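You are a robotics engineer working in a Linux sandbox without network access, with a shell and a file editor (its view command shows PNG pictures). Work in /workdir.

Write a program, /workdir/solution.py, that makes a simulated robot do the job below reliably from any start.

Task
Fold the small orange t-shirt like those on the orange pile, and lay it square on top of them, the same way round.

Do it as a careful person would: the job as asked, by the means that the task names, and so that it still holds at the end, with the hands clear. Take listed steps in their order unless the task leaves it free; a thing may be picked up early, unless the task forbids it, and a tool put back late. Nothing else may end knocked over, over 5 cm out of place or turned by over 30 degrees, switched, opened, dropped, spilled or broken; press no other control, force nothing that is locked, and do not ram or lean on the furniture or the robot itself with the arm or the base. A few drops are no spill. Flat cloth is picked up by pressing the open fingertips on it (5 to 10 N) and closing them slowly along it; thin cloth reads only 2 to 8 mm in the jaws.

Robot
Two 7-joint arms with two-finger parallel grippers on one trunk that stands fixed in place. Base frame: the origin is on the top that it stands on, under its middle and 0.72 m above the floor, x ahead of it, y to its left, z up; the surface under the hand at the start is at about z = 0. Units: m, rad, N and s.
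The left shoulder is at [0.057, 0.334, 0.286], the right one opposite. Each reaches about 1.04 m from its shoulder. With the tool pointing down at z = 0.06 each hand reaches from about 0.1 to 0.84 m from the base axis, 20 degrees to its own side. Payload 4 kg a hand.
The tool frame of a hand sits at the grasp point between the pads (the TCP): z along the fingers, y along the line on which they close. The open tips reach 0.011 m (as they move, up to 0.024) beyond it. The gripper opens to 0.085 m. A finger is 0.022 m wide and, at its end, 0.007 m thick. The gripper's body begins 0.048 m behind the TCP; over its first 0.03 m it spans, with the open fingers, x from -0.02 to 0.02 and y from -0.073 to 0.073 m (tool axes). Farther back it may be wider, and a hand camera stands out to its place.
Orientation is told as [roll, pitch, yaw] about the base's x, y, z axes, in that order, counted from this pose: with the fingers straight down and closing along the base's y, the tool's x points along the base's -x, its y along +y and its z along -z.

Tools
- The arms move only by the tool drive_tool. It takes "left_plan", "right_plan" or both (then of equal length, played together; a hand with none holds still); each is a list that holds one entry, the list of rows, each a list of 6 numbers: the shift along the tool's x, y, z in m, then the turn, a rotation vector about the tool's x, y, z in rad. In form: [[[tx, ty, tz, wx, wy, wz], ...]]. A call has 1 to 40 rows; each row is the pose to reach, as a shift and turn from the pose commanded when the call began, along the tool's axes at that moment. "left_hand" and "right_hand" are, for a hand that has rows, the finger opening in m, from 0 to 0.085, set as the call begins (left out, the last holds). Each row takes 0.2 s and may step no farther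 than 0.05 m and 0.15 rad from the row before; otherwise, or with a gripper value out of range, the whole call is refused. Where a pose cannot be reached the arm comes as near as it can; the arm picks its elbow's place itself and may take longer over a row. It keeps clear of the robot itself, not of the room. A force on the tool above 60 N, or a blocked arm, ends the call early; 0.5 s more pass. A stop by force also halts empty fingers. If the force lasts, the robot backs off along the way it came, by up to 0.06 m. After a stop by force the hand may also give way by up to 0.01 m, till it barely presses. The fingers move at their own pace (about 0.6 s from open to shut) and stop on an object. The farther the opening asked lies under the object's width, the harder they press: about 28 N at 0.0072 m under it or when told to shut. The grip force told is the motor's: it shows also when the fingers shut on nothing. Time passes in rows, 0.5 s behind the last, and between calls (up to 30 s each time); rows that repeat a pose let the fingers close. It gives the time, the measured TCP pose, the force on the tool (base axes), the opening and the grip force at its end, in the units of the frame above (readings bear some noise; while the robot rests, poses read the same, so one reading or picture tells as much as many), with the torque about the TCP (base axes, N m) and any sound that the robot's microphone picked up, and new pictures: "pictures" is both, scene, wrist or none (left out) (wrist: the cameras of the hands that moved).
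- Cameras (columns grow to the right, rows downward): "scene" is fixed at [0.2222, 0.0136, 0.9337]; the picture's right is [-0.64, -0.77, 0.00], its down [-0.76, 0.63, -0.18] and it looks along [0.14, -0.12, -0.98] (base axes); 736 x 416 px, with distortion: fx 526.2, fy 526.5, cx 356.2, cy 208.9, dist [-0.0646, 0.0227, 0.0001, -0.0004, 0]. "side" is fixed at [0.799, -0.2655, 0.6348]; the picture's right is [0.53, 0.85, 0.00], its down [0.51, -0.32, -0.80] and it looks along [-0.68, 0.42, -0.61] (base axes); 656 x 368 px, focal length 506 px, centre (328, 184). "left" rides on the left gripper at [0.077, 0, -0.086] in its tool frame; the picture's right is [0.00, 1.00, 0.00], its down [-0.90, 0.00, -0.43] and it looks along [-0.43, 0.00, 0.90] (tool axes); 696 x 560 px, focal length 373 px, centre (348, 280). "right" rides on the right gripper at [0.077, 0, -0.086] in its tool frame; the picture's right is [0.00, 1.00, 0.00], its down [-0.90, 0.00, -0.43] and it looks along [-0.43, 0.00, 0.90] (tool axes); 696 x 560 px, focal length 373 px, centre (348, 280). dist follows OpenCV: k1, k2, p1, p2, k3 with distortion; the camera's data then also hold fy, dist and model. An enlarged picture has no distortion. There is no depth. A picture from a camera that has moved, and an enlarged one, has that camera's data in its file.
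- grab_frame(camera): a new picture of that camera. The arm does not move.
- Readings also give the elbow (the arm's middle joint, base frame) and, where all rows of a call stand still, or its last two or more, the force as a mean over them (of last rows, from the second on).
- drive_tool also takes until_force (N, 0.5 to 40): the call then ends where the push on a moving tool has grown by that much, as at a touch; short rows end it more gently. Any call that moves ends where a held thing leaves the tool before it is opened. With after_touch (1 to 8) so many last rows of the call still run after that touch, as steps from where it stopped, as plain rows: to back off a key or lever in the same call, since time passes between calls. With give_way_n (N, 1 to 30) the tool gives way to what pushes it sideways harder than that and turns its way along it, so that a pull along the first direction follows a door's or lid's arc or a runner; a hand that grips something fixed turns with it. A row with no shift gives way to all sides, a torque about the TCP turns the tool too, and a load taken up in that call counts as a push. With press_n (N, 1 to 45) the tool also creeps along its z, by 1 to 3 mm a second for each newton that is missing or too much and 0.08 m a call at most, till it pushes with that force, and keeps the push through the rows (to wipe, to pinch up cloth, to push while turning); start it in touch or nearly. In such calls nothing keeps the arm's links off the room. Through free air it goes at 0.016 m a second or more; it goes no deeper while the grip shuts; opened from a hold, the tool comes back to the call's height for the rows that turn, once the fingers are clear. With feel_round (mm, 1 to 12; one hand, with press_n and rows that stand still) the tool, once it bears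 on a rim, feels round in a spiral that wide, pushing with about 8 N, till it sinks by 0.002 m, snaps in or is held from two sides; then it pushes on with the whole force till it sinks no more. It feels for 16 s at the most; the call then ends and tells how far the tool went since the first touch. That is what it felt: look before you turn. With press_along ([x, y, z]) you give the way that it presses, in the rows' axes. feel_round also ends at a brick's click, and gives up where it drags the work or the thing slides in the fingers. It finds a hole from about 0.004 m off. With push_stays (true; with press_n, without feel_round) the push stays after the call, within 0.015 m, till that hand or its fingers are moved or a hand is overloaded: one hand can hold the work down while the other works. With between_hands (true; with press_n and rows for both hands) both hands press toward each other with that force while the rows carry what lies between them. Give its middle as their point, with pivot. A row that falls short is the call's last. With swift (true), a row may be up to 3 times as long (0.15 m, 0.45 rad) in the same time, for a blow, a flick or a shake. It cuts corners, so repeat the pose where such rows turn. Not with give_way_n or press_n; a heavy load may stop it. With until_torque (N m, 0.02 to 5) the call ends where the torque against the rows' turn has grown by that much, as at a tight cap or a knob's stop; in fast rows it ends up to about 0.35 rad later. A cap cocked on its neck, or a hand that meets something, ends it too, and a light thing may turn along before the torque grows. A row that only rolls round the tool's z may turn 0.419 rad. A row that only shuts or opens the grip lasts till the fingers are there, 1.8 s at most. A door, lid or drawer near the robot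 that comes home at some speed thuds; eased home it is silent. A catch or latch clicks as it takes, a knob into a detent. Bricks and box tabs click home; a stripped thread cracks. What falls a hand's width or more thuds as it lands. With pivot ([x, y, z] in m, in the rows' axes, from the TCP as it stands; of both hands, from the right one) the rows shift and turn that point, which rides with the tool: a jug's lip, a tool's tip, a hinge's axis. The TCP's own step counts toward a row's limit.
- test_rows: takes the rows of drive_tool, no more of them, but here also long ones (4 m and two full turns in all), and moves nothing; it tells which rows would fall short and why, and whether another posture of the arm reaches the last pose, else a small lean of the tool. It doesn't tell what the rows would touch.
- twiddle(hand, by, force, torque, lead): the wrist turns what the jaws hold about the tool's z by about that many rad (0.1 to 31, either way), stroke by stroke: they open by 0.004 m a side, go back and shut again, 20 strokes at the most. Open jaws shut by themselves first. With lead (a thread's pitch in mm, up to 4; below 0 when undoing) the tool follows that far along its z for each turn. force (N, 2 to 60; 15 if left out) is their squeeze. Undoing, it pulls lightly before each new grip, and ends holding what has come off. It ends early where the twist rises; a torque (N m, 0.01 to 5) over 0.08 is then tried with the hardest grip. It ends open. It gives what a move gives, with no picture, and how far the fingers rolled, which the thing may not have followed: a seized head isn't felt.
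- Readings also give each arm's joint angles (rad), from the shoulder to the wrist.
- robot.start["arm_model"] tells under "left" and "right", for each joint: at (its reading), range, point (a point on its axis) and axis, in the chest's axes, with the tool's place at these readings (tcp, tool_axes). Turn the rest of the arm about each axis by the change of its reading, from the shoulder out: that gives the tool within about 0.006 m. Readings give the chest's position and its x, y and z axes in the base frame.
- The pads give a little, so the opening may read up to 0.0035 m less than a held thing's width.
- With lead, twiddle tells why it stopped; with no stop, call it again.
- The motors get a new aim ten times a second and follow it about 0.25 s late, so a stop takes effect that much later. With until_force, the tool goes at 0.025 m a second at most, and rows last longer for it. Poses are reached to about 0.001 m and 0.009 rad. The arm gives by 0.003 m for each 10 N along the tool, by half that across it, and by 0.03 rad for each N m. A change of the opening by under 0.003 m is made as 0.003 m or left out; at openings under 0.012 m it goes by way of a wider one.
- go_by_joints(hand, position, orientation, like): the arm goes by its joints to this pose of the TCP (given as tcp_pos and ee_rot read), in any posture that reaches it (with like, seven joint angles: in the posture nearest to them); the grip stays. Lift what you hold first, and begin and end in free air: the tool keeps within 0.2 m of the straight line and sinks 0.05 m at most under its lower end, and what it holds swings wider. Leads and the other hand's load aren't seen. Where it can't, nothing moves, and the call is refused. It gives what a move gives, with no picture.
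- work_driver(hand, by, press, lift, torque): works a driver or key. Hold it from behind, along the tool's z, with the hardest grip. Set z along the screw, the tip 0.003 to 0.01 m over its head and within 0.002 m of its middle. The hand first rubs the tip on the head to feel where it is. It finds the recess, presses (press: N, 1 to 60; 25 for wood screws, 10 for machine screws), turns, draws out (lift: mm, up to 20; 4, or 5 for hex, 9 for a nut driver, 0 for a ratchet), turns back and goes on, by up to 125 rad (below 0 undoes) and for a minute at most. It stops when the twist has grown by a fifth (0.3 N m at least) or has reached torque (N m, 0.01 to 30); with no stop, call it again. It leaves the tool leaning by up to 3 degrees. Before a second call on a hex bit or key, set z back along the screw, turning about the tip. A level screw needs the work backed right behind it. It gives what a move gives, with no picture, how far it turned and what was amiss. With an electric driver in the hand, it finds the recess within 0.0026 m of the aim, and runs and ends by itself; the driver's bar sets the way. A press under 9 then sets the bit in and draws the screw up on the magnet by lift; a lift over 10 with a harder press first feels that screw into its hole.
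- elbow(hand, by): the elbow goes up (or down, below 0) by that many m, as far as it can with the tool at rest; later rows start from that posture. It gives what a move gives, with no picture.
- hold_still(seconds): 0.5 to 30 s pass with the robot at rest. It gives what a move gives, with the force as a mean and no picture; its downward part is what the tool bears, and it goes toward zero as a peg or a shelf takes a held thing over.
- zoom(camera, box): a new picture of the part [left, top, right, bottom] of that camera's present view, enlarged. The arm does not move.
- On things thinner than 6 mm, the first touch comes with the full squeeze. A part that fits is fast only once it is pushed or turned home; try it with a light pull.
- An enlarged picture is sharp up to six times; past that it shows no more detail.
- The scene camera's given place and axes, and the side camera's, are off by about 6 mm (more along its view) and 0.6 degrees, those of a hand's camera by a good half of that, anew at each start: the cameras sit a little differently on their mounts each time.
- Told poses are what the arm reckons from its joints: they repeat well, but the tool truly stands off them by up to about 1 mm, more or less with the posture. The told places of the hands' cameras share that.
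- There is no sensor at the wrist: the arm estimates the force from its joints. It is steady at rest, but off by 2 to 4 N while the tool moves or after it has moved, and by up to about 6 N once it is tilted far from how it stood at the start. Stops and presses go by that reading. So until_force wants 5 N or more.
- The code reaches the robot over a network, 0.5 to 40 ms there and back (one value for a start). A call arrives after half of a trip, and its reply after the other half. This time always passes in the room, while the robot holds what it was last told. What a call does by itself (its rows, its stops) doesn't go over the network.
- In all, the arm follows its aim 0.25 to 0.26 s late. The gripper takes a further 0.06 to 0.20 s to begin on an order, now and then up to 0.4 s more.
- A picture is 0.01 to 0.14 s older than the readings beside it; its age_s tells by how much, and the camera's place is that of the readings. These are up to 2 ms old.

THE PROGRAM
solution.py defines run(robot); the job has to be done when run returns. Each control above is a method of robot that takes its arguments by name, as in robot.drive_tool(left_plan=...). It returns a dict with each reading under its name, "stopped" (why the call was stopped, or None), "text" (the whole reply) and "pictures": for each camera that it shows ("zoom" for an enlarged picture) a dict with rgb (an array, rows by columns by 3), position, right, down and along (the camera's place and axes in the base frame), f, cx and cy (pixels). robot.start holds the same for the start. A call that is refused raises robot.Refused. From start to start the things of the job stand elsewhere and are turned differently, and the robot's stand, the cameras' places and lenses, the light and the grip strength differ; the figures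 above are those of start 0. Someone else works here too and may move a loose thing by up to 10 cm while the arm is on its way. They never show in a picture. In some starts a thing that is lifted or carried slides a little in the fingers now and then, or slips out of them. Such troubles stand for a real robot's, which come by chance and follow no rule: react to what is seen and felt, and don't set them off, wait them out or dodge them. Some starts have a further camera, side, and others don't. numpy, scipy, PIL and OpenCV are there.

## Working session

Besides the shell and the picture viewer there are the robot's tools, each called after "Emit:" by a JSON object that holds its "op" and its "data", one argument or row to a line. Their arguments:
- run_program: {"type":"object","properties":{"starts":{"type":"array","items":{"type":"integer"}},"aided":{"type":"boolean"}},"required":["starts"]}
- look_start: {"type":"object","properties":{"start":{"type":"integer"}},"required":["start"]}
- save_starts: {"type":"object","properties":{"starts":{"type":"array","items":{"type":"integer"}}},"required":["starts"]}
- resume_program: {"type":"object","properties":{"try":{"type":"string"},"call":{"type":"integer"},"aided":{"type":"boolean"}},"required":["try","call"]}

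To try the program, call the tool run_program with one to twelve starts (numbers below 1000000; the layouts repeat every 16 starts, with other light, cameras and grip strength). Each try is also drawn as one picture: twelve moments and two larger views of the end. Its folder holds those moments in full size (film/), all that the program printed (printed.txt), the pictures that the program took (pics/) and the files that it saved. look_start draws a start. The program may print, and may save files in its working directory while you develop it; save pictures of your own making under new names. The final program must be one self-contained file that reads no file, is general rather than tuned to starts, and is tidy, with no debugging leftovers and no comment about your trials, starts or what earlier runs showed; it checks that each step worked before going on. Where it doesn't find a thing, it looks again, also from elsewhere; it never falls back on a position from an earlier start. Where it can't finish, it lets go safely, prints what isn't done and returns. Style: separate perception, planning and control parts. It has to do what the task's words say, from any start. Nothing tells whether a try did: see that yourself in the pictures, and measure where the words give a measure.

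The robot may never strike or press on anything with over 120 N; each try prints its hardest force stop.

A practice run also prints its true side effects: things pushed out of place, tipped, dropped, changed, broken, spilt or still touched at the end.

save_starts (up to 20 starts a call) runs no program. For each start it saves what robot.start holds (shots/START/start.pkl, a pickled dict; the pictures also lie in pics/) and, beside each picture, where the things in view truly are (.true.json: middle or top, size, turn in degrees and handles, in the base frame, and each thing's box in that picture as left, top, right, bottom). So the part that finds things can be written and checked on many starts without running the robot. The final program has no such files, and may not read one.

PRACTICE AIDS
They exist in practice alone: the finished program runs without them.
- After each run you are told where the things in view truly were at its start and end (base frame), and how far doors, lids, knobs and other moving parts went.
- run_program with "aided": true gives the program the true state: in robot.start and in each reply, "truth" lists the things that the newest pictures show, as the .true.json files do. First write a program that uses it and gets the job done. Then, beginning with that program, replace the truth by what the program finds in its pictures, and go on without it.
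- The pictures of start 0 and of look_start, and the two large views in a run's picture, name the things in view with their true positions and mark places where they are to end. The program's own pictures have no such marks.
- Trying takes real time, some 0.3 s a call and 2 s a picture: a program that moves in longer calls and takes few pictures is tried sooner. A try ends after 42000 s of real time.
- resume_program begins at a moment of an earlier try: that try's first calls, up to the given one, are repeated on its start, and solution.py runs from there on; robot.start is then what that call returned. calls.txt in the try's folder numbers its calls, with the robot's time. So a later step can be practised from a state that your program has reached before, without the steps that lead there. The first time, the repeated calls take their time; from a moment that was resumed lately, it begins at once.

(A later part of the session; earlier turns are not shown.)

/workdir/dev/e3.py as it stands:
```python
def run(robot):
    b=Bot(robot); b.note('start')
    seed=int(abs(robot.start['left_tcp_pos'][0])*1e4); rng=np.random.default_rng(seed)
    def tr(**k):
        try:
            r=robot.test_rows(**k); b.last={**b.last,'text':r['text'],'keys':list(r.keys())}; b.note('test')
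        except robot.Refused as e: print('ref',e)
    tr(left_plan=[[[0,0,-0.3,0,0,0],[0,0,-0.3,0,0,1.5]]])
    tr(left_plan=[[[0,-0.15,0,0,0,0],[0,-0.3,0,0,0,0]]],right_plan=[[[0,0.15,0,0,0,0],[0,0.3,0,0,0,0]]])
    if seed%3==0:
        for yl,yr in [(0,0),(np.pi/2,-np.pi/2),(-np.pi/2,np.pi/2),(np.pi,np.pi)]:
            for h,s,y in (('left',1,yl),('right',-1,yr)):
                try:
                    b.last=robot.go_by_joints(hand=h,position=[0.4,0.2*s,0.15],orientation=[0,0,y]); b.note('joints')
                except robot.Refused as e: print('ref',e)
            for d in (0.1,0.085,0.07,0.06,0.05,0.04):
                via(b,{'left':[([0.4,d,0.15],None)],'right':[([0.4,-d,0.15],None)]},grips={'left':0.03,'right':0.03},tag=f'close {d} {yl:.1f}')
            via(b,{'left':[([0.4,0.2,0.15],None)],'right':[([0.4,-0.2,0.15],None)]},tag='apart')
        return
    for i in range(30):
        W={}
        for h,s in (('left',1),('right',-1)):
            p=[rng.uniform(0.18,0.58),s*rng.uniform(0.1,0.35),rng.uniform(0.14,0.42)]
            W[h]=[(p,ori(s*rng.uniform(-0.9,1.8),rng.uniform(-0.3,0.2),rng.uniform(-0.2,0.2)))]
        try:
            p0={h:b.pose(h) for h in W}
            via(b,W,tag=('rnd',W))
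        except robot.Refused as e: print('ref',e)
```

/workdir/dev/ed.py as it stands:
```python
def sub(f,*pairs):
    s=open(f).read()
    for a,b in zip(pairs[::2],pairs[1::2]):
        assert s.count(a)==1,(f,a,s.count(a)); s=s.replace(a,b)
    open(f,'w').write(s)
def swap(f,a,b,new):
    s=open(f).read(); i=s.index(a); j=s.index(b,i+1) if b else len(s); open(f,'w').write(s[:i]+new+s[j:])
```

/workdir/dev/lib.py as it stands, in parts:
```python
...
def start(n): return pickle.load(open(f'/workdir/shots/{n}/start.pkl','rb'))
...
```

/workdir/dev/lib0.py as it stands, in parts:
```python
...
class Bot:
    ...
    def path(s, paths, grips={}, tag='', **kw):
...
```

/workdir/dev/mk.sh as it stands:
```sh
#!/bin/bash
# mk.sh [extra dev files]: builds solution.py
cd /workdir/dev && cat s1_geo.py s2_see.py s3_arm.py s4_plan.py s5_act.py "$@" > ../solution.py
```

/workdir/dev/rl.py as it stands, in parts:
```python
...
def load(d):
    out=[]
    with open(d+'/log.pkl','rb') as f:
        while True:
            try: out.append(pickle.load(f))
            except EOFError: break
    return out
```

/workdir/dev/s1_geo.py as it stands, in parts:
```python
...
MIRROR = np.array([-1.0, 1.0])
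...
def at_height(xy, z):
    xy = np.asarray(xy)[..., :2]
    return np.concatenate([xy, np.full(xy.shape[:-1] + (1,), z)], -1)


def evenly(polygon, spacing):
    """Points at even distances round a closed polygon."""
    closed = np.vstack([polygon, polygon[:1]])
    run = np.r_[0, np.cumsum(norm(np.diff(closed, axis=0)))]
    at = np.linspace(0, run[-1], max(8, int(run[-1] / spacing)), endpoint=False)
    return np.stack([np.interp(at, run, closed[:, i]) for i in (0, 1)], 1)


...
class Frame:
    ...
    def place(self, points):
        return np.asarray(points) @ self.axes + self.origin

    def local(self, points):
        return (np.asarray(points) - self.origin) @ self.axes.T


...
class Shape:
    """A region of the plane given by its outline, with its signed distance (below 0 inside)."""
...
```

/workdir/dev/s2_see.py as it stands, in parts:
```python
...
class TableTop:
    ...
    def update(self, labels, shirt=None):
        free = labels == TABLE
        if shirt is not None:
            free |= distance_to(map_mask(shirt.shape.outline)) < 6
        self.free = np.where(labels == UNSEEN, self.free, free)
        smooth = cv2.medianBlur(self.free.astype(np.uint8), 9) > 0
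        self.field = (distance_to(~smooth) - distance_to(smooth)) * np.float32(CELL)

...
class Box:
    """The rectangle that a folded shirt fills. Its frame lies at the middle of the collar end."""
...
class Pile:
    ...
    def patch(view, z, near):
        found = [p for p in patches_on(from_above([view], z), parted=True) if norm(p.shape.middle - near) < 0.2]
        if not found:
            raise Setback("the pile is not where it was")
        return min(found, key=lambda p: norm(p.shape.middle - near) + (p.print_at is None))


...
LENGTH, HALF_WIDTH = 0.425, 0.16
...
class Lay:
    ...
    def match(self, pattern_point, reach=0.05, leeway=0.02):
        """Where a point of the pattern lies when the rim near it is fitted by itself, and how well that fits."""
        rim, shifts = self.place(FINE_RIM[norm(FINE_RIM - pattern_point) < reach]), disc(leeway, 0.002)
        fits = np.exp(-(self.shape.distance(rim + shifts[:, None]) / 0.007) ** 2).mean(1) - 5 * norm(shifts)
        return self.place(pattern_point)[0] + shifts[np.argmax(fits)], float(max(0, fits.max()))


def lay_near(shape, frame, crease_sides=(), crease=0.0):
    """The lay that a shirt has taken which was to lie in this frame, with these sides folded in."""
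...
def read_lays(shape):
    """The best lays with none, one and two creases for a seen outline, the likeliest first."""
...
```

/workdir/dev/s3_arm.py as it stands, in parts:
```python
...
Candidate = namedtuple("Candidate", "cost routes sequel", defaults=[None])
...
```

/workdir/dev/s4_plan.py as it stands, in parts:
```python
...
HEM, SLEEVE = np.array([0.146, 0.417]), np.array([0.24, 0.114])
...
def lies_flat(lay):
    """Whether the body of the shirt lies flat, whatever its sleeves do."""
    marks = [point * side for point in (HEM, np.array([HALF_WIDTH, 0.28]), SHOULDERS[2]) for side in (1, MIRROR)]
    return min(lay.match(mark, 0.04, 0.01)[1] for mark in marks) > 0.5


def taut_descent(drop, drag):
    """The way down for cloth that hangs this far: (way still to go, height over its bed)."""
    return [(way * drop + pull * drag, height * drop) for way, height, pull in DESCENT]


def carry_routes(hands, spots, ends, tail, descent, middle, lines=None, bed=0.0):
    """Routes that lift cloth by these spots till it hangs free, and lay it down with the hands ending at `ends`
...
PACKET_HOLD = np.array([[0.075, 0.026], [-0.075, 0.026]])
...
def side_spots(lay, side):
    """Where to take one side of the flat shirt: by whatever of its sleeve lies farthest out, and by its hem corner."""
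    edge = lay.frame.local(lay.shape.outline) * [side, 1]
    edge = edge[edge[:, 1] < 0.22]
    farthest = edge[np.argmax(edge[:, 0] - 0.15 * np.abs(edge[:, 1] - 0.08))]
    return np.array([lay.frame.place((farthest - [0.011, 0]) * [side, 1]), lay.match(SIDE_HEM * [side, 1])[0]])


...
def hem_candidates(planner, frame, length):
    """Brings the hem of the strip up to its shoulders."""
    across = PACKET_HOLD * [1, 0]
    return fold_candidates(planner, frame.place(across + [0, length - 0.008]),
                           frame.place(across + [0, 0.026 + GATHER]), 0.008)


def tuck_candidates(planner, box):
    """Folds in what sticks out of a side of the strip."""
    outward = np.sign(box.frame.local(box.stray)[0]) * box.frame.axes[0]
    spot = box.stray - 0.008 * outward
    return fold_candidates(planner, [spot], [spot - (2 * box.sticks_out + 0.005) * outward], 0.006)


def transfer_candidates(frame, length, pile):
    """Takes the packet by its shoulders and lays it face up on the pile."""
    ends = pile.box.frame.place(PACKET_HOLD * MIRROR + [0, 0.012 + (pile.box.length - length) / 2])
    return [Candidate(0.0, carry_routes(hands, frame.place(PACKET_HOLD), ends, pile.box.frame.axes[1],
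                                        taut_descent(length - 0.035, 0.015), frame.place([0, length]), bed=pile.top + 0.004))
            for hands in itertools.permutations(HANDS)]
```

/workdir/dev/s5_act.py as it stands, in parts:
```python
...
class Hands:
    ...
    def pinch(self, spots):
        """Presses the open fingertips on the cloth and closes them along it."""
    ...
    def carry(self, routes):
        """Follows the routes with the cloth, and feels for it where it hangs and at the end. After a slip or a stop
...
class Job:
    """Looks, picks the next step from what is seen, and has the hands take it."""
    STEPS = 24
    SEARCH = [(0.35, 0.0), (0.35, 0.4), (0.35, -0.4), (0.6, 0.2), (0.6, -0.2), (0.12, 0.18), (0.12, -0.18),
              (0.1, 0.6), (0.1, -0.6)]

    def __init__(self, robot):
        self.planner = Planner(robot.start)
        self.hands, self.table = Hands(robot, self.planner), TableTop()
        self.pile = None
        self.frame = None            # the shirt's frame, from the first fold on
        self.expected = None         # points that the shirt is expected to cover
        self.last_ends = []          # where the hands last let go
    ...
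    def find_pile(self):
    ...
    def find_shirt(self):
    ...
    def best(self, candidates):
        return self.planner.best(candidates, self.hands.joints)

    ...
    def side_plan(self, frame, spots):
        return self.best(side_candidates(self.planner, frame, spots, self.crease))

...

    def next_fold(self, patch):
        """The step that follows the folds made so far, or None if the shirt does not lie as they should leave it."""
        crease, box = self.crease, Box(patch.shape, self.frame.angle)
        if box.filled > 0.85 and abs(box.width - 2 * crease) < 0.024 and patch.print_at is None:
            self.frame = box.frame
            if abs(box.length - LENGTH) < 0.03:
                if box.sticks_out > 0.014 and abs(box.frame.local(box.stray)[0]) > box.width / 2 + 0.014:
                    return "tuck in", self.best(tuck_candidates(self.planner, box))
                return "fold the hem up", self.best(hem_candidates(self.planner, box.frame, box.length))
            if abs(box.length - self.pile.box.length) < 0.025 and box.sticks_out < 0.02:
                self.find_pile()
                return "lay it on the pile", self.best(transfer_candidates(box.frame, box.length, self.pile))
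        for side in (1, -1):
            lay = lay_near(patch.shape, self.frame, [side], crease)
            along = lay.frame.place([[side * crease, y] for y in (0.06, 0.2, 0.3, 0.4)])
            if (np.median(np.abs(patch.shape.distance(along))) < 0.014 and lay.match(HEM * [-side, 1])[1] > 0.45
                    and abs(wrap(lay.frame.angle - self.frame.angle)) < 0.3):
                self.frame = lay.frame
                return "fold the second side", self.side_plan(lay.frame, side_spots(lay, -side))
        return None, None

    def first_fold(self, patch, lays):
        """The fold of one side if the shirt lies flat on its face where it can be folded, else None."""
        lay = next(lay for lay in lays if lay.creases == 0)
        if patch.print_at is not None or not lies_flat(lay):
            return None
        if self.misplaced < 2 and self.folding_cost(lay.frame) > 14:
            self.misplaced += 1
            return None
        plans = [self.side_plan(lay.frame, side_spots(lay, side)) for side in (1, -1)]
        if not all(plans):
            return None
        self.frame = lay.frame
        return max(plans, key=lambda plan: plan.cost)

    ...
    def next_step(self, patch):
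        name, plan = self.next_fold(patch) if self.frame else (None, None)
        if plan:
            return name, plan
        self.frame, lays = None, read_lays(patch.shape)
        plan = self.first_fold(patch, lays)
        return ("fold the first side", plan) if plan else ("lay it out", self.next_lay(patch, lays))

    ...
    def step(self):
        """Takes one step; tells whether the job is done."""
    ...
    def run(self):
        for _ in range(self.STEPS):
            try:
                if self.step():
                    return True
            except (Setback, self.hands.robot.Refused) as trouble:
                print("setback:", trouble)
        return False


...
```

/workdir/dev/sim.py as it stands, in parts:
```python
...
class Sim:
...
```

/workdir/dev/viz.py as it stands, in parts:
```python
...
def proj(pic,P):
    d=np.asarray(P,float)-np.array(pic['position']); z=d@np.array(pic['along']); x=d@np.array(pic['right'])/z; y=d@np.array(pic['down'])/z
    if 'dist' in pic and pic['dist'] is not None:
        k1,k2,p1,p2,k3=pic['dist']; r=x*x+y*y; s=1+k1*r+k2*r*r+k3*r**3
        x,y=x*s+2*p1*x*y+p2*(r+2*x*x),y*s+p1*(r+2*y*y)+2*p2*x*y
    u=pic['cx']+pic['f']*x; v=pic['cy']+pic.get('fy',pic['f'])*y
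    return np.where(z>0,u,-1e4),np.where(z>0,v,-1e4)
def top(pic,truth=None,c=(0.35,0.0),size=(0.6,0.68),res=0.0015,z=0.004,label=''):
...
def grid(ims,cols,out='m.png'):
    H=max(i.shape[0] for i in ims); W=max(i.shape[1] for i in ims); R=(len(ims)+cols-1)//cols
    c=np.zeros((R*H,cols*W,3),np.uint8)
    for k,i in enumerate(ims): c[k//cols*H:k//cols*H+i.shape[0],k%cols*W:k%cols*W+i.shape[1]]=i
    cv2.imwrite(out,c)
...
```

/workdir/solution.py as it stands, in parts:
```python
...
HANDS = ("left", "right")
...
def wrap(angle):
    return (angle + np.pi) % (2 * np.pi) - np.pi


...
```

```bash
cd /workdir/dev; cat sim.py lib.py ed.py viz.py stack.py rl.py mont.py; ls ../runs ../runs/* | head -80
```

```text
"""dry run with a rough cloth (projective dynamics, no self-collision) and flat-shaded pictures"""
from lib import *
import scipy.sparse as sp, scipy.sparse.linalg as sl, os
from scipy.spatial import Delaunay
class Cloth:
    def __init__(s,c,rng):
        P=np.vstack([PATTERN,[p for p in evenly(PATTERN,0.024) if norm(PATTERN-p).min()>0.012],[p for p in (disc(.36,.024)+[0,.21]) if FLAT.distance(p)<-0.012]])
        T=Delaunay(P).simplices; T=T[FLAT.distance(P[T].mean(1))<-0.002]; s.P,s.T=P,T
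        E={}
        for t in T:
            for k in range(3): E.setdefault(tuple(sorted((t[k],t[(k+1)%3]))),[]).append(t[(k+2)%3])
        e=np.array(list(E)); n=len(P); s.l=norm(P[e[:,0]]-P[e[:,1]])
        s.D=sp.csr_matrix((np.tile([1.,-1],len(e)),(np.repeat(np.arange(len(e)),2),e.ravel())),(len(e),n)); s.Dt=s.D.T.tocsr()
        B=[]
        for (a,b),o in E.items():
            if len(o)==2:
                i=[a,b]+o; w=np.linalg.svd(np.vstack([P[i].T,np.ones(4)]))[2][-1]; r=np.zeros(n); r[i]=w; B.append(r)
        B=sp.csr_matrix(np.array(B)); s.k=60.; s.A=(sp.eye(n)+s.k*s.Dt@s.D+0.8*B.T@B).tocsc()
        s.pins={}; s.fac(); s.order=np.zeros(n); s.t=0; s.bed=lambda x:0*x[:,0]
        q=Frame((0,0),rng.uniform(0,6.3)).place(P-[0,.21]); s.x=np.c_[q[:,0]*.3+.03*np.sin(q[:,1]*25)+c[0],.04*np.sin(q[:,0]*30)+c[1],q[:,1]+.3]; s.v=0*s.x
        for _ in range(250): s.step({})
        s.x[:,:2]+=c-s.x[:,:2].mean(0)
    def fac(s):
        w=np.zeros(len(s.P))
        for i,_ in s.pins.values(): w[i]=300
        s.w=w; s.lu=sl.splu((s.A+sp.diags(w)).tocsc())
    def step(s,tips,dt=0.02):
        y=s.x+s.v*dt*0.8-[0,0,9.8*dt*dt]; x=s.x+s.v*dt*0.5; goal=0*x; bed=s.bed(s.x); f=getattr(s,'f',0*x)
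        for h,(i,off) in s.pins.items(): goal[i]=tips[h][0]+off@tips[h][1].T
        for _ in range(6):
            d=s.D@x; d*=(s.l/np.maximum(norm(d),1e-6))[:,None]
            x=s.lu.solve(y+f+s.k*(s.Dt@d)+s.w[:,None]*goal)
            f[:,2]=np.maximum(0,f[:,2]+1.5*(bed-x[:,2])); f[:,:2]+=1.5*(s.x-x)[:,:2]; f[:,:2]*=np.minimum(1,0.7*f[:,2]/(norm(f[:,:2])+1e-9))[:,None]
        s.f=f; s.v=(x-s.x)/dt; s.x=x; s.t+=dt; up=x[:,2]>bed+0.02; s.order[up]=s.t
class Refused(Exception): pass
class Sim:
    Refused=Refused
    def __init__(s,n,seed=0):
        s.start=start(n); T=truth(n); s.T=T; s.rng=np.random.default_rng(n+100*seed); s.pl=Planner(s.start); s.arms=s.pl.arms
        s.q={h:np.array(s.start[h+'_joint angles']) for h in HANDS}; s.w=dict.fromkeys(HANDS,0.085); s.t=0; s.n=n; s.warn=[]
        s.cmd={h:tuple(x[0] for x in s.arms[h].forward(s.q[h][None])[:2]) for h in HANDS}
        g=lambda k:[t for t in T if k in t['name']]
        s.cloth=Cloth(np.array(g('small')[0]['centre'][:2]),s.rng)
        lay=n%16; s.tab=Frame({2:(-.05,.1),6:(-.05,.05),14:(-.05,.05),8:(0,.1),9:(-.1,0),15:(-.15,.15)}.get(lay,(0,0)),0)
        if lay==5: s.tab=Frame(np.array([0.449,-0.40])-Frame((0,0),-2.356).place([.265,.4]),-2.356)
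        s.piles=[]
        for t in sorted(g('folded'),key=lambda t:t['centre'][2]):
            a=np.radians(t['yaw']); a=a if left_of(heading(a))@s.tab.axes[0]>0 else a+np.pi
            s.piles.append(Frame(Frame(t['centre'][:2],a).place([0,-.1145]),a))
        s.cloth.bed=lambda x:0.042*np.clip(1-(np.abs(s.piles[-1].local(x[:,:2])-[0,.1145])-[.1,.12]).max(1)/.02,0,1)
        s.things=[(Frame(s.tab.place([.435,-.4]),s.tab.angle),(.095,.125),.04,(150,145,130)),(Frame(s.tab.place([.265,.4]),s.tab.angle),(.021,.067),.03,(190,140,72))]
        if os.environ.get('FLAT'):
            c=s.cloth; P=c.P-[0,.21]; n_=heading(s.rng.uniform(0,6.3)); P=P-2*np.maximum(0,P@n_-0.08)[:,None]*n_
            c.x=at_height(Frame((.3,-.08) if lay==5 else (.33+s.tab.origin[0]*.6,-.05+s.tab.origin[1]),s.rng.uniform(0,6.3)).place(.8*(P-P.mean(0))*[s.rng.choice([-1,1]),1]),0.); c.v*=0
        s.start['pictures']={c:s.render(p) for c,p in s.start['pictures'].items()}
    def render(s,p):
        p={k:v for k,v in p.items() if k not in('dist','fy')}; H,W=p['rgb'].shape[:2]; im=np.zeros((H,W,3),'u1'); im[:]=(130,110,55)
        def poly(P,col):
            u,v=proj(p,P)
            if u.min()>-9000 and np.abs([u,v]).max()<2e4: cv2.fillPoly(im,[np.round(np.c_[u,v]*4).astype('i4')],col,shift=2)
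        for x in np.arange(-.1,.57,.068):
            for y in np.arange(-.53,.64,.118): poly(at_height(s.tab.place([[x,y],[x+.068,y],[x+.068,y+.118],[x,y+.118]]),0),(135,160,155))
        for f,(a,b),z,col in s.things: poly(at_height(f.place([[-a,-b],[a,-b],[a,b],[-a,b]]),z),col)
        K=[([[0,0],[sx*.032,0],[0,sy*.042]],(250,245,230) if sx*sy>0 else (90,120,140)) for sx in(1,-1) for sy in(1,-1)]
        half=HALF_PATTERN[:4]+[(.0945,.022),(.0945,.229)]
        for f,z in zip(s.piles,(.02,.042)):
            poly(at_height(f.place(half+[(-x,y) for x,y in half[::-1]]),z),(225,120,55))
            for k,col in K: poly(at_height(f.place(k+PRINT_AT),z),col)
        c=s.cloth; X=c.x.copy(); X[:,2]=np.maximum(X[:,2],c.bed(X))+0.004+0.015*(c.bed(X)>.03)
        for t in c.T[np.argsort(c.order[c.T].mean(1)+100*excess((c.x[:,2]-c.bed(X))[c.T].mean(1),0.02))]:
            m=c.P[t].mean(0)-PRINT_AT; col=(225,120,55); cr=lambda A:left_of((A[1]-A[0])[:2])@(A[2]-A[0])[:2]
            if abs(m[0])/.036+abs(m[1])/.046<1 and cr(X[t])*cr(c.P[t])<0: col=(250,245,230) if m[0]*m[1]>0 else (90,120,140)
            poly(X[t],col)
        return {**p,'rgb':im}
    def cam(s,h):
        p,R=s.cmd[h]; A=EYE_AXES/norm(EYE_AXES)[:,None]@R.T
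        return s.render(dict(rgb=np.zeros((560,696,3)),position=p+R@EYE,right=A[0],down=A[1],along=A[2],f=373,cx=348,cy=280))
    def reply(s,pics=()):
        r={'stopped':None,'time_s':s.t,'text':'','pictures':{h:s.cam(h) for h in pics}}
        for h in HANDS:
            p,R=s.cmd[h]; r[h+'_tcp_pos']=p.tolist(); r[h+'_ee_rot']=Rotation.from_matrix(R@TOOL_DOWN).as_euler('xyz').tolist(); r[h+'_joint angles']=s.q[h].tolist()
            r[h+'_width']=0.004 if h in s.cloth.pins else s.w[h]; r[h+'_wrist_force']=[0,0,8.]
        return r
    def tips(s): return {h:(p+R[:,2]*TIP,R) for h,(p,R) in s.cmd.items()}
    def check(s):
        g=least_gap(*s.arms['left'].body(s.q['left']),*s.arms['right'].body(s.q['right']))
        if g<0: s.warn.append(f'collide {g:.3f}')
    def drive_tool(s,**k):
        P={h:np.array(k[h+'_plan'][0]) for h in HANDS if h+'_plan' in k}; c0=dict(s.cmd); c=s.cloth
        for h in P:
            w=k.get(h+'_hand',s.w[h]); tip,R=s.tips()[h]
            if w>0.01 and h in c.pins: del c.pins[h]; c.fac()
            if w==0 and s.w[h]>0:
                d=norm(c.x[:,:2]-tip[:2]); i=[]
                for j in np.argsort(d):
                    if d[j]<0.022 and not(i and s.single) and all(norm(c.P[j]-c.P[o])>0.035 for o in i): i.append(j)
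                if i: c.pins[h]=(np.array(i),np.c_[c.x[i,:2]-tip[:2],np.zeros(len(i))]@R); c.fac()
            s.w[h]=w; X=np.vstack([np.zeros(6),P[h]]); Rr=Rotation.from_rotvec(X[:,3:])
            assert len(P[h])<=40 and norm(np.diff(X[:,:3],axis=0)).max()<=0.05 and (Rr[:-1].inv()*Rr[1:]).magnitude().max()<=0.15,'row too long'
        for i in range(len(next(iter(P.values())))):
            bad=False; t0=s.tips()
            for h in P:
                p=c0[h][0]+c0[h][1]@P[h][i,:3]; R=c0[h][1]@Rotation.from_rotvec(P[h][i,3:]).as_matrix()
                q,m=s.arms[h].solve(s.q[h][None],p,R,5); s.q[h]=q[0]; s.cmd[h]=(p,R)
                if m[0]>0.005: s.warn.append(f'short {h} {p.round(2)}'); bad=True; s.cmd[h]=tuple(x[0] for x in s.arms[h].forward(q)[:2])
            s.check(); s.t+=0.2; t1=s.tips()
            if c.pins or np.abs(c.v).max()>0.02:
                for a in np.arange(1,11)/10: c.step({h:(t0[h][0]+a*(t1[h][0]-t0[h][0]),t1[h][1]) for h in HANDS})
            if bad: break
        s.t+=0.5; return s.reply(P if k.get('pictures') else ())
    def go_by_joints(s,hand,position,orientation,like):
        s.cmd[hand]=(np.array(position),Rotation.from_euler('xyz',orientation).as_matrix()@TOOL_DOWN); q0=s.q[hand]; s.t+=1+3*np.abs(like-q0).max()
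        for a in np.linspace(0,1,12): s.q[hand]=q0+a*(like-q0); s.check()
        return s.reply()
if __name__=='__main__':
    import io,contextlib,traceback
    for n in map(int,sys.argv[2:]):
        t=time.time(); r=Sim(n); job=Job(r); job.STEPS=int(sys.argv[1]); ims=[]; ns=job.next_step
        def spy(patch):
            t1=time.time(); name,plan=ns(patch); pickle.dump(patch.shape.outline,open(f'/tmp/o_{n}_{len(ims)}.pkl','wb')); r.single=name=='lay it out'; im=np.repeat((job.table.field>0)[...,None]*np.uint8(160),3,2); px=lambda p:((np.asarray(p)[...,:2]-MAP_CORNER)/CELL)[...,::-1].astype('i4')
            cv2.fillPoly(im,[px(patch.shape.outline)],(0,120,255)); cv2.polylines(im,[px(job.pile.box.rim())],True,(0,0,255),2)
            if patch.print_at is not None: cv2.circle(im,tuple(px(patch.print_at).tolist()),9,(255,255,255),-1)
            for h,rt in {h:[plan.pinch[h]]+plan.carry[h] for h in plan.pinch}.items():
                col=(0,255,0) if h=='left' else (255,0,0); cv2.polylines(im,[px([w.tip for w in rt])],False,col,3); cv2.circle(im,tuple(px(rt[0].tip).tolist()),7,col,-1)
            im=cv2.resize(np.ascontiguousarray(im[::-1,::-1][130:530,170:720]),None,fx=.36,fy=.36,interpolation=cv2.INTER_AREA)
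            cv2.putText(im,f'{n} {name[-10:]} {plan.cost:.1f} {time.time()-t1:.0f}s',(2,140),0,.4,(0,255,255),1); ims.append(im); return name,plan
        job.next_step=spy; out=io.StringIO()
        with contextlib.redirect_stdout(out):
            try: ok=job.run()
            except Exception: ok='EXC '+traceback.format_exc()[-700:]
        L=out.getvalue().splitlines()
        print(n,ok,f'sim {r.t:.0f} cpu {time.time()-t:.0f}',' '.join(l if l.startswith(('setback','pile')) else l.split()[-1] for l in L),r.warn[:3],flush=True)
        if ims: grid(ims,job.STEPS,f'/tmp/sim_{n}.png')
import sys; sys.path.insert(0,'/workdir/dev')
from viz import *
from rl import load
import time, json
for _f in ('s1_geo','s2_see','s3_arm','s4_plan','s5_act'):
    exec(compile(open(f'/workdir/dev/{_f}.py').read(),_f,'exec'))
def start(n): return pickle.load(open(f'/workdir/shots/{n}/start.pkl','rb'))
def truth(n):
    T={}
    for f in glob.glob(f'/workdir/shots/{n}/pics/*.true.json'):
        for t in json.load(open(f))['things']: T[(t['name'],tuple(t['centre']))]=t
    return list(T.values())
PAL=np.array([[0,0,0],[128,128,128],[200,170,60],[0,120,255],[255,255,255]],np.uint8)
def labim(view): return (0.5*PAL[view.labels]+0.5*view.picture['rgb'][...,::-1]).astype('u1')
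def sub(f,*pairs):
    s=open(f).read()
    for a,b in zip(pairs[::2],pairs[1::2]):
        assert s.count(a)==1,(f,a,s.count(a)); s=s.replace(a,b)
    open(f,'w').write(s)
def swap(f,a,b,new):
    s=open(f).read(); i=s.index(a); j=s.index(b,i+1) if b else len(s); open(f,'w').write(s[:i]+new+s[j:])
import sys, glob, pickle, numpy as np, cv2
def proj(pic,P):
    d=np.asarray(P,float)-np.array(pic['position']); z=d@np.array(pic['along']); x=d@np.array(pic['right'])/z; y=d@np.array(pic['down'])/z
    if 'dist' in pic and pic['dist'] is not None:
        k1,k2,p1,p2,k3=pic['dist']; r=x*x+y*y; s=1+k1*r+k2*r*r+k3*r**3
        x,y=x*s+2*p1*x*y+p2*(r+2*x*x),y*s+p1*(r+2*y*y)+2*p2*x*y
    u=pic['cx']+pic['f']*x; v=pic['cy']+pic.get('fy',pic['f'])*y
    return np.where(z>0,u,-1e4),np.where(z>0,v,-1e4)
def top(pic,truth=None,c=(0.35,0.0),size=(0.6,0.68),res=0.0015,z=0.004,label=''):
    H,W=int(size[0]/res),int(size[1]/res)
    X=c[0]+(H/2-np.arange(H))*res; Y=c[1]+(W/2-np.arange(W))*res
    P=np.stack(np.broadcast_arrays(X[:,None],Y[None],z),-1); u,v=proj(pic,P)
    im=cv2.remap(np.ascontiguousarray(pic['rgb'][:,:,::-1]),u.astype('f4'),v.astype('f4'),cv2.INTER_LINEAR)
    px=lambda p:(int(W/2-(p[1]-c[1])/res),int(H/2-(p[0]-c[0])/res))
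    for t in truth or []:
        if 'small' in t['name']:
            for n,p in zip(['h0','h1','s2','s3','n'],t['own_corners']+[t['neck']]):
                cv2.circle(im,px(p),3,(255,0,0),-1); cv2.putText(im,n,(px(p)[0]+4,px(p)[1]),0,0.45,(0,0,0),1)
    cv2.putText(im,label,(4,16),0,0.55,(0,0,0),3); cv2.putText(im,label,(4,16),0,0.55,(255,255,255),1)
    return im
def grid(ims,cols,out='m.png'):
    H=max(i.shape[0] for i in ims); W=max(i.shape[1] for i in ims); R=(len(ims)+cols-1)//cols
    c=np.zeros((R*H,cols*W,3),np.uint8)
    for k,i in enumerate(ims): c[k//cols*H:k//cols*H+i.shape[0],k%cols*W:k%cols*W+i.shape[1]]=i
    cv2.imwrite(out,c)
def shot(d,pat,k=0):
    return pickle.load(open(sorted(glob.glob(f'{d}/shot_*{pat}.pkl'))[k],'rb'))
import sys,cv2,numpy as np
ims=[cv2.imread(f'/tmp/sim_{n}.png') for n in sys.argv[1:]]; ims=[i for i in ims if i is not None]
cv2.imwrite('/workdir/m.png',np.vstack(ims))
import pickle
def load(d):
    out=[]
    with open(d+'/log.pkl','rb') as f:
        while True:
            try: out.append(pickle.load(f))
            except EOFError: break
    return out
import sys, cv2, numpy as np, os
# usage: mont.py out cols width files...
out, cols, W = sys.argv[1], int(sys.argv[2]), int(sys.argv[3])
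ims=[]
for f in sys.argv[4:]:
    im=cv2.imread(f)
    if im is None: print('missing',f); continue
    im=cv2.resize(im,(W,int(im.shape[0]*W/im.shape[1])),interpolation=cv2.INTER_AREA)
    t=os.path.basename(f).rsplit('.',1)[0]
    cv2.putText(im,t,(4,16),0,0.5,(0,0,0),3); cv2.putText(im,t,(4,16),0,0.5,(255,255,255),1)
    ims.append(im)
rows=[]
for i in range(0,len(ims),cols):
    r=ims[i:i+cols]; H=max(x.shape[0] for x in r)
    c=np.zeros((H,W*cols,3),np.uint8)
    for j,x in enumerate(r): c[:x.shape[0],j*W:(j+1)*W]=x
    rows.append(c)
cv2.imwrite(out,np.vstack(rows))
../runs:
003_start5
004_start0
005_start0
005_start13
005_start7
006_start0
006_start1
006_start2
006_start3
006_start4
007_start0
007_start1
007_start10
007_start11
007_start12
007_start13
007_start14
007_start3
007_start4
007_start6
007_start7
007_start9
008_start0

../runs/003_start5:
pics

../runs/004_start0:
calls.txt
film
film.png
pics
printed.txt
solution.py

../runs/005_start0:
calls.txt
film
film.png
pics
printed.txt
solution.py

../runs/005_start13:
calls.txt
film
film.png
pics
printed.txt
solution.py

../runs/005_start7:
calls.txt
film
film.png
pics
printed.txt
solution.py

../runs/006_start0:
calls.txt
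film
film.png
log.pkl
pics
printed.txt
solution.py

../runs/006_start1:
calls.txt
film
film.png
log.pkl
pics
printed.txt
solution.py

../runs/006_start2:
calls.txt
```

View /workdir/start0/pics/000_scene.png

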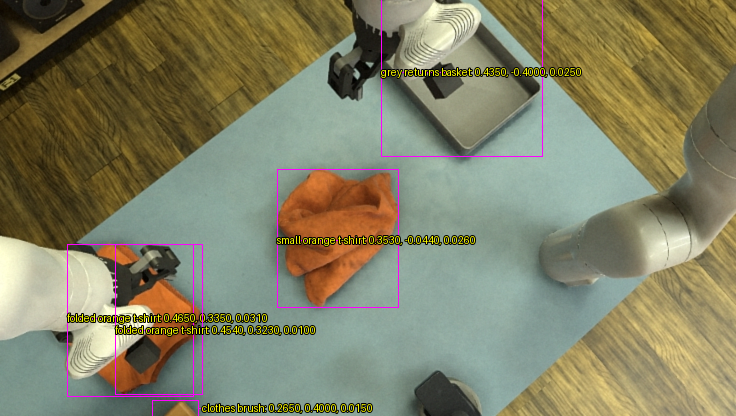

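```bash
cd /workdir/dev; export OMP_NUM_THREADS=1 OPENBLAS_NUM_THREADS=1; ls /tmp/o_*.pkl | tr '\n' ' '; cat > t5.py <<'E'
from lib import *
ims=[]
for nm in sys.argv[1:]:
    sh=Shape(pickle.load(open(f'/tmp/o_{nm}.pkl','rb'))); t=time.time(); lays=read_lays(sh); lay=next(l for l in lays if l.creases==0)
    marks=[point*side for point in (HEM,np.array([HALF_WIDTH,0.28]),SHOULDERS[2]) for side in (1,MIRROR)]
    print(nm,f'area {sh.area:.3f}',[(l.creases,round(l.cost,1)) for l in lays[:3]],'flat',round(lay.cost,1),[round(lay.match(m,.04,.01)[1],2) for m in marks],f'{time.time()-t:.1f}s')
    im=np.zeros((330,330,3),'u1'); px=lambda p:((p-sh.middle)/0.002+165)[:,::-1].astype('i4')
    cv2.fillPoly(im,[px(sh.outline)],(0,120,255)); cv2.polylines(im,[px(lay.place(FINE_RIM))],True,(255,255,255),1); cv2.polylines(im,[px(lays[0].place(FINE_RIM))],True,(0,255,0),1)
    cv2.putText(im,nm,(2,14),0,.5,(0,255,255),1); ims.append(im)
grid(ims,4,'/workdir/m.png'); print(FLAT.area)
E
python t5.py 0_2 0_3 0_4 1_2 1_3 1_6 1_7 1_5
```

```text
/tmp/o_0_0.pkl /tmp/o_0_1.pkl /tmp/o_0_2.pkl /tmp/o_0_3.pkl /tmp/o_0_4.pkl /tmp/o_0_5.pkl /tmp/o_0_6.pkl /tmp/o_0_7.pkl /tmp/o_0_8.pkl /tmp/o_0_9.pkl /tmp/o_11_0.pkl /tmp/o_11_1.pkl /tmp/o_11_2.pkl /tmp/o_11_3.pkl /tmp/o_11_4.pkl /tmp/o_11_5.pkl /tmp/o_11_6.pkl /tmp/o_11_7.pkl /tmp/o_11_8.pkl /tmp/o_11_9.pkl /tmp/o_15_0.pkl /tmp/o_15_1.pkl /tmp/o_15_2.pkl /tmp/o_15_3.pkl /tmp/o_15_4.pkl /tmp/o_15_5.pkl /tmp/o_1_0.pkl /tmp/o_1_1.pkl /tmp/o_1_2.pkl /tmp/o_1_3.pkl /tmp/o_1_4.pkl /tmp/o_1_5.pkl /tmp/o_1_6.pkl /tmp/o_1_7.pkl /tmp/o_1_8.pkl /tmp/o_1_9.pkl /tmp/o_2_0.pkl /tmp/o_2_1.pkl /tmp/o_2_2.pkl /tmp/o_2_3.pkl /tmp/o_2_4.pkl /tmp/o_2_5.pkl /tmp/o_2_6.pkl /tmp/o_2_7.pkl /tmp/o_2_8.pkl /tmp/o_2_9.pkl /tmp/o_8_0.pkl /tmp/o_8_1.pkl /tmp/o_8_2.pkl /tmp/o_8_3.pkl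 /tmp/o_8_4.pkl /tmp/o_8_5.pkl /tmp/o_8_6.pkl /tmp/o_8_7.pkl 0_2 area 0.102 [(2, np.float64(11.7)), (2, np.float64(22.6)), (1, np.float64(22.9))] flat 43.3 [0.97, 0.99, 1.0, 0.99, 0.0, 0.0] 1.4s
0_3 area 0.130 [(2, np.float64(9.6)), (1, np.float64(15.1)), (1, np.float64(25.7))] flat 31.4 [0.36, 0.33, 0.99, 0.99, 0.99, 0.98] 1.4s
0_4 area 0.126 [(2, np.float64(8.0)), (1, np.float64(12.7)), (1, np.float64(26.3))] flat 31.2 [0.1, 0.06, 0.99, 1.0, 0.99, 0.99] 1.2s
1_2 area 0.140 [(1, np.float64(8.0)), (2, np.float64(8.3)), (0, np.float32(13.3))] flat 13.3 [0.99, 0.0, 0.99, 0.93, 0.98, 0.98] 1.5s
1_3 area 0.130 [(2, np.float64(13.5)), (1, np.float64(14.7)), (1, np.float64(27.8))] flat 29.4 [0.1, 0.15, 0.99, 0.97, 0.99, 0.97] 1.7s
1_6 area 0.142 [(1, np.float64(7.4)), (2, np.float64(8.3)), (0, np.float32(9.5))] flat 9.5 [0.99, 0.98, 0.98, 0.99, 0.99, 0.84] 1.4s
1_7 area 0.120 [(2, np.float64(8.5)), (1, np.float64(9.0)), (0, np.float32(31.1))] flat 31.1 [0.13, 0.98, 0.0, 0.99, 0.87, 0.88] 1.1s
1_5 area 0.133 [(2, np.float64(8.2)), (1, np.float64(9.0)), (1, np.float64(17.8))] flat 18.8 [0.98, 0.98, 1.0, 0.97, 0.98, 0.95] 1.4s
0.14615700514021512
```

View /workdir/m.png

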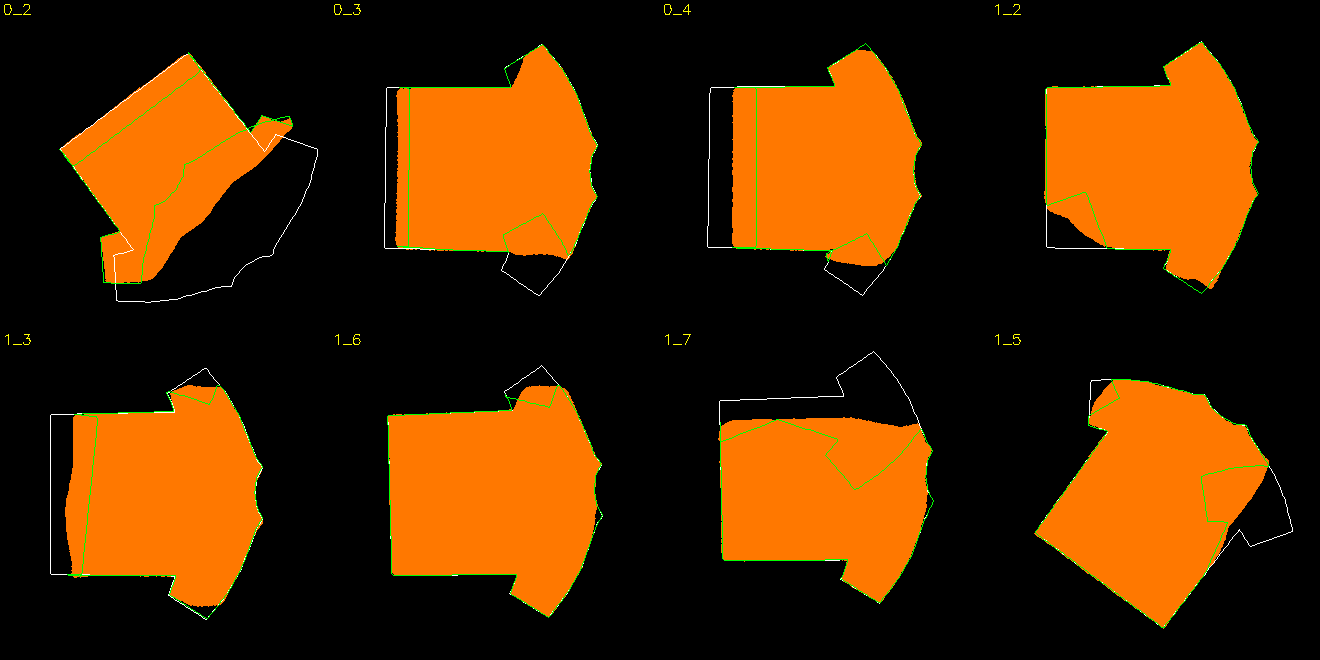

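```bash
cd /workdir/dev; export OMP_NUM_THREADS=1 OPENBLAS_NUM_THREADS=1; cat > /tmp/ed1.py <<'E'
import sys; sys.path.insert(0,'/workdir/dev')
from ed import *
sub('s4_plan.py',"return min(lay.match(mark, 0.04, 0.01)[1] for mark in marks) > 0.5","return min(lay.match(mark, 0.04, 0.02)[1] for mark in marks) > 0.45")
open('s4_plan.py','a').write('''

def drape_candidates(frame, length, pile):
    """Takes the strip by its shoulders, lays its lower half on the pile and the upper half back over that."""
    ends = pile.box.frame.place(PACKET_HOLD * MIRROR + [0, 0.012])
    upper = pile.box.length - 0.045
    hem = upper - (length - 0.026 - upper) + 0.018
    descent = [(hem, length - 0.005), (hem, length - 0.04), (upper + 0.015, upper)] + taut_descent(upper, 0.005)[1:]
    return [Candidate(0.0, carry_routes(hands, frame.place(PACKET_HOLD), ends, pile.box.frame.axes[1], descent,
                                        frame.place([0, length / 2]), bed=pile.top + 0.004))
            for hands in itertools.permutations(HANDS)]
''')
swap('s5_act.py',"    def next_fold(self","    def first_fold(self",'''    def next_fold(self, patch):
        """The step that follows the folds made so far, or None if the shirt does not lie as they should leave it."""
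        crease, box = self.crease, Box(patch.shape, self.frame.angle)
        if box.filled > 0.8 and abs(box.width - 2 * crease) < 0.04 and patch.print_at is None:
            self.frame = box.frame
            if abs(box.length - LENGTH) < 0.06:
                if box.sticks_out > 0.02 and abs(box.frame.local(box.stray)[0]) > box.width / 2 + 0.02:
                    return "tuck in", self.best(tuck_candidates(self.planner, box))
                if self.DRAPE:
                    self.find_pile()
                    return "lay it on the pile", self.best(drape_candidates(box.frame, box.length, self.pile))
                return "fold the hem up", self.best(hem_candidates(self.planner, box.frame, box.length))
            if abs(box.length - self.pile.box.length) < 0.05 and box.sticks_out < 0.04:
                self.find_pile()
                return "lay it on the pile", self.best(transfer_candidates(box.frame, box.length, self.pile))
        for side in (1, -1):
            lay = lay_near(patch.shape, self.frame, [side], crease)
            edge = lay.frame.local(evenly(patch.shape.outline, 0.004)) * [side, 1]
            folded = np.median(edge[(edge[:, 0] > 0.03) & (np.abs(edge[:, 1] - 0.22) < 0.15), 0].tolist() or [0.0])
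            if (abs(folded - crease) < 0.035 and lay.match(HEM * [-side, 1])[1] > 0.35
                    and abs(wrap(lay.frame.angle - self.frame.angle)) < 0.3):
                self.frame = lay.frame
                return "fold the second side", self.side_plan(lay.frame, side_spots(lay, -side))
        return None, None

''')
sub('s5_act.py',"    STEPS = 24\n","    STEPS = 24\n    DRAPE = False\n")
E
python /tmp/ed1.py
cat > wrap.py <<'E'


# ---- development logging
import pickle, time, traceback
def _log(kind, **data):
    with open("log.pkl", "ab") as f:
        pickle.dump({"kind": kind, **data}, f)
def _pic(p):
    return {**{k: v for k, v in p.items() if k != "rgb"}, "jpg": cv2.imencode(".jpg", np.ascontiguousarray(p["rgb"][..., ::-1]), [1, 95])[1]}
def _way(w):
    return np.r_[w.tip, w.yaw, w.lean]
class _Robot:
    def __init__(self, robot):
        self.robot, self.start, self.Refused, self.n, self.truth, self.film = robot, robot.start, robot.Refused, 0, robot.start.get("truth"), False
    def __getattr__(self, name):
        def call(**k):
            if self.film and name == "drive_tool" and "pictures" not in k and len((k.get("left_plan") or k["right_plan"])[0]) > 8:
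                k["pictures"] = "both"
            try:
                r = getattr(self.robot, name)(**k)
            except self.Refused as e:
                _log("refused", name=name, text=str(e), args=k)
                raise
            self.n += 1
            self.truth = r.get("truth") or self.truth
            _log("call", name=name, n=self.n, args=k, r={a: b for a, b in r.items() if a not in ("pictures", "text")},
                 pics={c: _pic(p) for c, p in (r.get("pictures") or {}).items()})
            return r
        return call
def run(robot):
    robot = _Robot(robot)
    _log("start", r={a: b for a, b in robot.start.items() if a not in ("pictures", "text")})
    job = Job(robot)
    configure(job, int(round(robot.start["left_tcp_pos"][0] * 1e4)) + int(round(robot.start["right_tcp_pos"][2] * 1e4)))
    decide, carry_out, measure, names = job.next_step, job.hands.carry_out, job.measure_pile, []
    def spy_step(patch):
        t, frame = time.process_time(), job.frame
        _log("seen", n=robot.n, outline=patch.shape.outline, print_at=patch.print_at, whole=patch.whole, truth=robot.truth,
             frame=frame and (frame.origin, frame.angle), free=np.packbits(job.table.free), t=job.hands.reading["time_s"])
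        name, plan = decide(patch)
        names.append(name)
        _log("plan", name=name, cost=plan.cost, cpu=time.process_time() - t, tried=list(job.tried),
             routes={h: np.array([_way(w) for w in [plan.pinch[h]] + plan.carry[h]]) for h in plan.pinch},
             frame=job.frame and (job.frame.origin, job.frame.angle))
        return name, plan
    def spy_carry(plan):
        robot.film = True
        try:
            carry_out(plan)
        finally:
            robot.film = False
    def spy_pile(spot):
        p = measure(spot)
        _log("pile", n=robot.n, top=p.top, print_at=p.print_at, outline=p.seen.shape.outline, truth=robot.truth,
             box=p.box and (p.box.frame.origin, p.box.frame.angle, p.box.width, p.box.length, p.box.sticks_out))
        return p
    job.next_step, job.hands.carry_out, job.measure_pile = spy_step, spy_carry, spy_pile
    import io, contextlib
    out = io.StringIO()
    with contextlib.redirect_stdout(out):
        try:
            for k in range(CAP + 6):
                if k >= CAP + 3 or (names.count("lay it out") >= CAP - 3 and not job.frame and names[-1] == "lay it out" and k >= CAP - 2):
                    job.next_step(job.find_shirt())
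                    break
                try:
                    if job.step():
                        print("DONE")
                        break
                except (Setback, robot.Refused) as trouble:
                    _log("setback", text=str(trouble), n=robot.n)
                    print("setback:", trouble)
        except Exception:
            print("EXC", traceback.format_exc()[-400:])
    _log("end", text=out.getvalue())
    print(" | ".join(l.replace("lay it out", "L").replace("fold the ", "") for l in out.getvalue().splitlines())[-500:])
E
cat > c1.py <<'E'
CAP = 8
def configure(job, key):
    job.DRAPE = key % 2 == 1
    print("drape" if job.DRAPE else "hem")
E
./mk.sh wrap.py c1.py; cat > fakerun.py <<'E'
import sys,os; sys.path.insert(0,'/workdir/dev')
import sim
n=int(sys.argv[1]); os.makedirs(f'/tmp/fr{n}',exist_ok=True); os.chdir(f'/tmp/fr{n}')
if os.path.exists('log.pkl'): os.remove('log.pkl')
G={}; exec(compile(open('/workdir/solution.py').read(),'solution','exec'),G)
r=sim.Sim(n); r.single=True
ns=G['Job'].next_step
def spy(self,patch):
    name,plan=ns(self,patch); r.single=name=='lay it out'; return name,plan
G['Job'].next_step=spy
G['CAP']=int(sys.argv[2]); G['run'](r); print(n,r.t,r.warn[:4])
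E
python - <<'E'
import sys; sys.path.insert(0,'/workdir/dev')
from lib import *
for n in range(16):
    s=start(n); print(n,(int(round(s["left_tcp_pos"][0] * 1e4)) + int(round(s["right_tcp_pos"][2] * 1e4)))%2,end='; ')
E
(timeout 560 python fakerun.py 1 12 > /tmp/f1.txt 2>&1 &) ; timeout 560 python fakerun.py 0 12; sleep 5; cat /tmp/f1.txt
```

```text
0 1; 1 0; 2 1; 3 0; 4 1; 5 0; 6 0; 7 1; 8 1; 9 0; 10 0; 11 0; 12 1; 13 0; 14 0; 15 0; drape
L | L | L | first side | second side | second side | lay it on the pile | pile: 33 mm higher, print 19 mm from the one below, overhang 44 mm | DONE
0 251.72318874388597 ['collide -0.015', 'collide -0.026', 'collide -0.017', 'collide -0.025']
```

```bash
sleep 120; cat /tmp/f1.txt; cd /workdir/dev; cat > show.py <<'E'
"""show.py out dirs...: one row a run, one tile a step (outline on a rectified picture, with the plan)"""
from lib import *
def unpic(p): return {**p,'rgb':cv2.imdecode(p['jpg'],1)[...,::-1]}
def steps(d):
    L=load(d); out=[]; pics=[]
    for e in L:
        if e['kind']=='call':
            for c,p in e['pics'].items():
                if c in HANDS: pics.append(p)
            if out and 'name' in out[-1]: out[-1].setdefault('calls',[]).append(e)
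        if e['kind']=='seen': out.append({**e,'pics':pics[-3:]})
        if e['kind']=='plan': out[-1].update(e)
        if e['kind']=='setback' and out: out[-1]['setback']=e['text']
    return out,L
def tile(s,label,res=0.0028,size=(0.64,0.64),plan=True):
    o=s['outline']; c=(o.min(0)+o.max(0))/2
    best=min(s['pics'][::-1],key=lambda p:-np.mean([(u>0)&(u<696)&(v>0)&(v<560) for u,v in [proj(p,at_height(o,0))]])-0.3*(p is s['pics'][-1])*0+0.02*(s['pics'][::-1].index(p) if False else [id(q) for q in s['pics'][::-1]].index(id(p))))
    im=top(unpic(best),s.get('truth') if plan else None,c,size,res,label=label); H,W=im.shape[:2]
    px=lambda p:np.stack([W/2-(np.asarray(p)[...,1]-c[1])/res,H/2-(np.asarray(p)[...,0]-c[0])/res],-1).astype('i4')
    if plan:
        cv2.polylines(im,[px(o)],True,(255,255,0),1)
        for h,rt in s.get('routes',{}).items():
            col=(0,255,0) if h=='left' else (255,0,255); cv2.polylines(im,[px(rt[:,:2])],False,col,1); cv2.circle(im,tuple(px(rt[0,:2]).tolist()),4,col,-1)
    return im
if __name__=='__main__':
    rows=[]
    for d in sys.argv[1:]:
        S,L=steps(d); n=d.split('start')[-1][-6:]
        rows.append([tile(s,f"{n}.{k} {s.get('name','').replace('fold the ','').replace('lay it ','')[:8]}{' !' if 'setback' in s else ''}") for k,s in enumerate(S)])
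    C=min(8,max(map(len,rows))); ims=[]
    for r in rows: ims+=r+[r[0]*0]*(-len(r)%C)
    grid(ims,C,'/workdir/m.png')
E
python show.py /tmp/fr0 /tmp/fr1
```

```text
hem
L | L | L | L | L | L | first side | second side | second side | tuck in | hem up | lay it on the pile | setback: the print on the pile does not show | setback: the shirt was not found | setback: the shirt was not found | setback: the shirt was not found | EXC Traceback (most recent call last): |   File "solution", line 1545, in run |   File "solution", line 1348, in find_shirt | Setback: the shirt was not found | 
1 655.9663963521276 []
```

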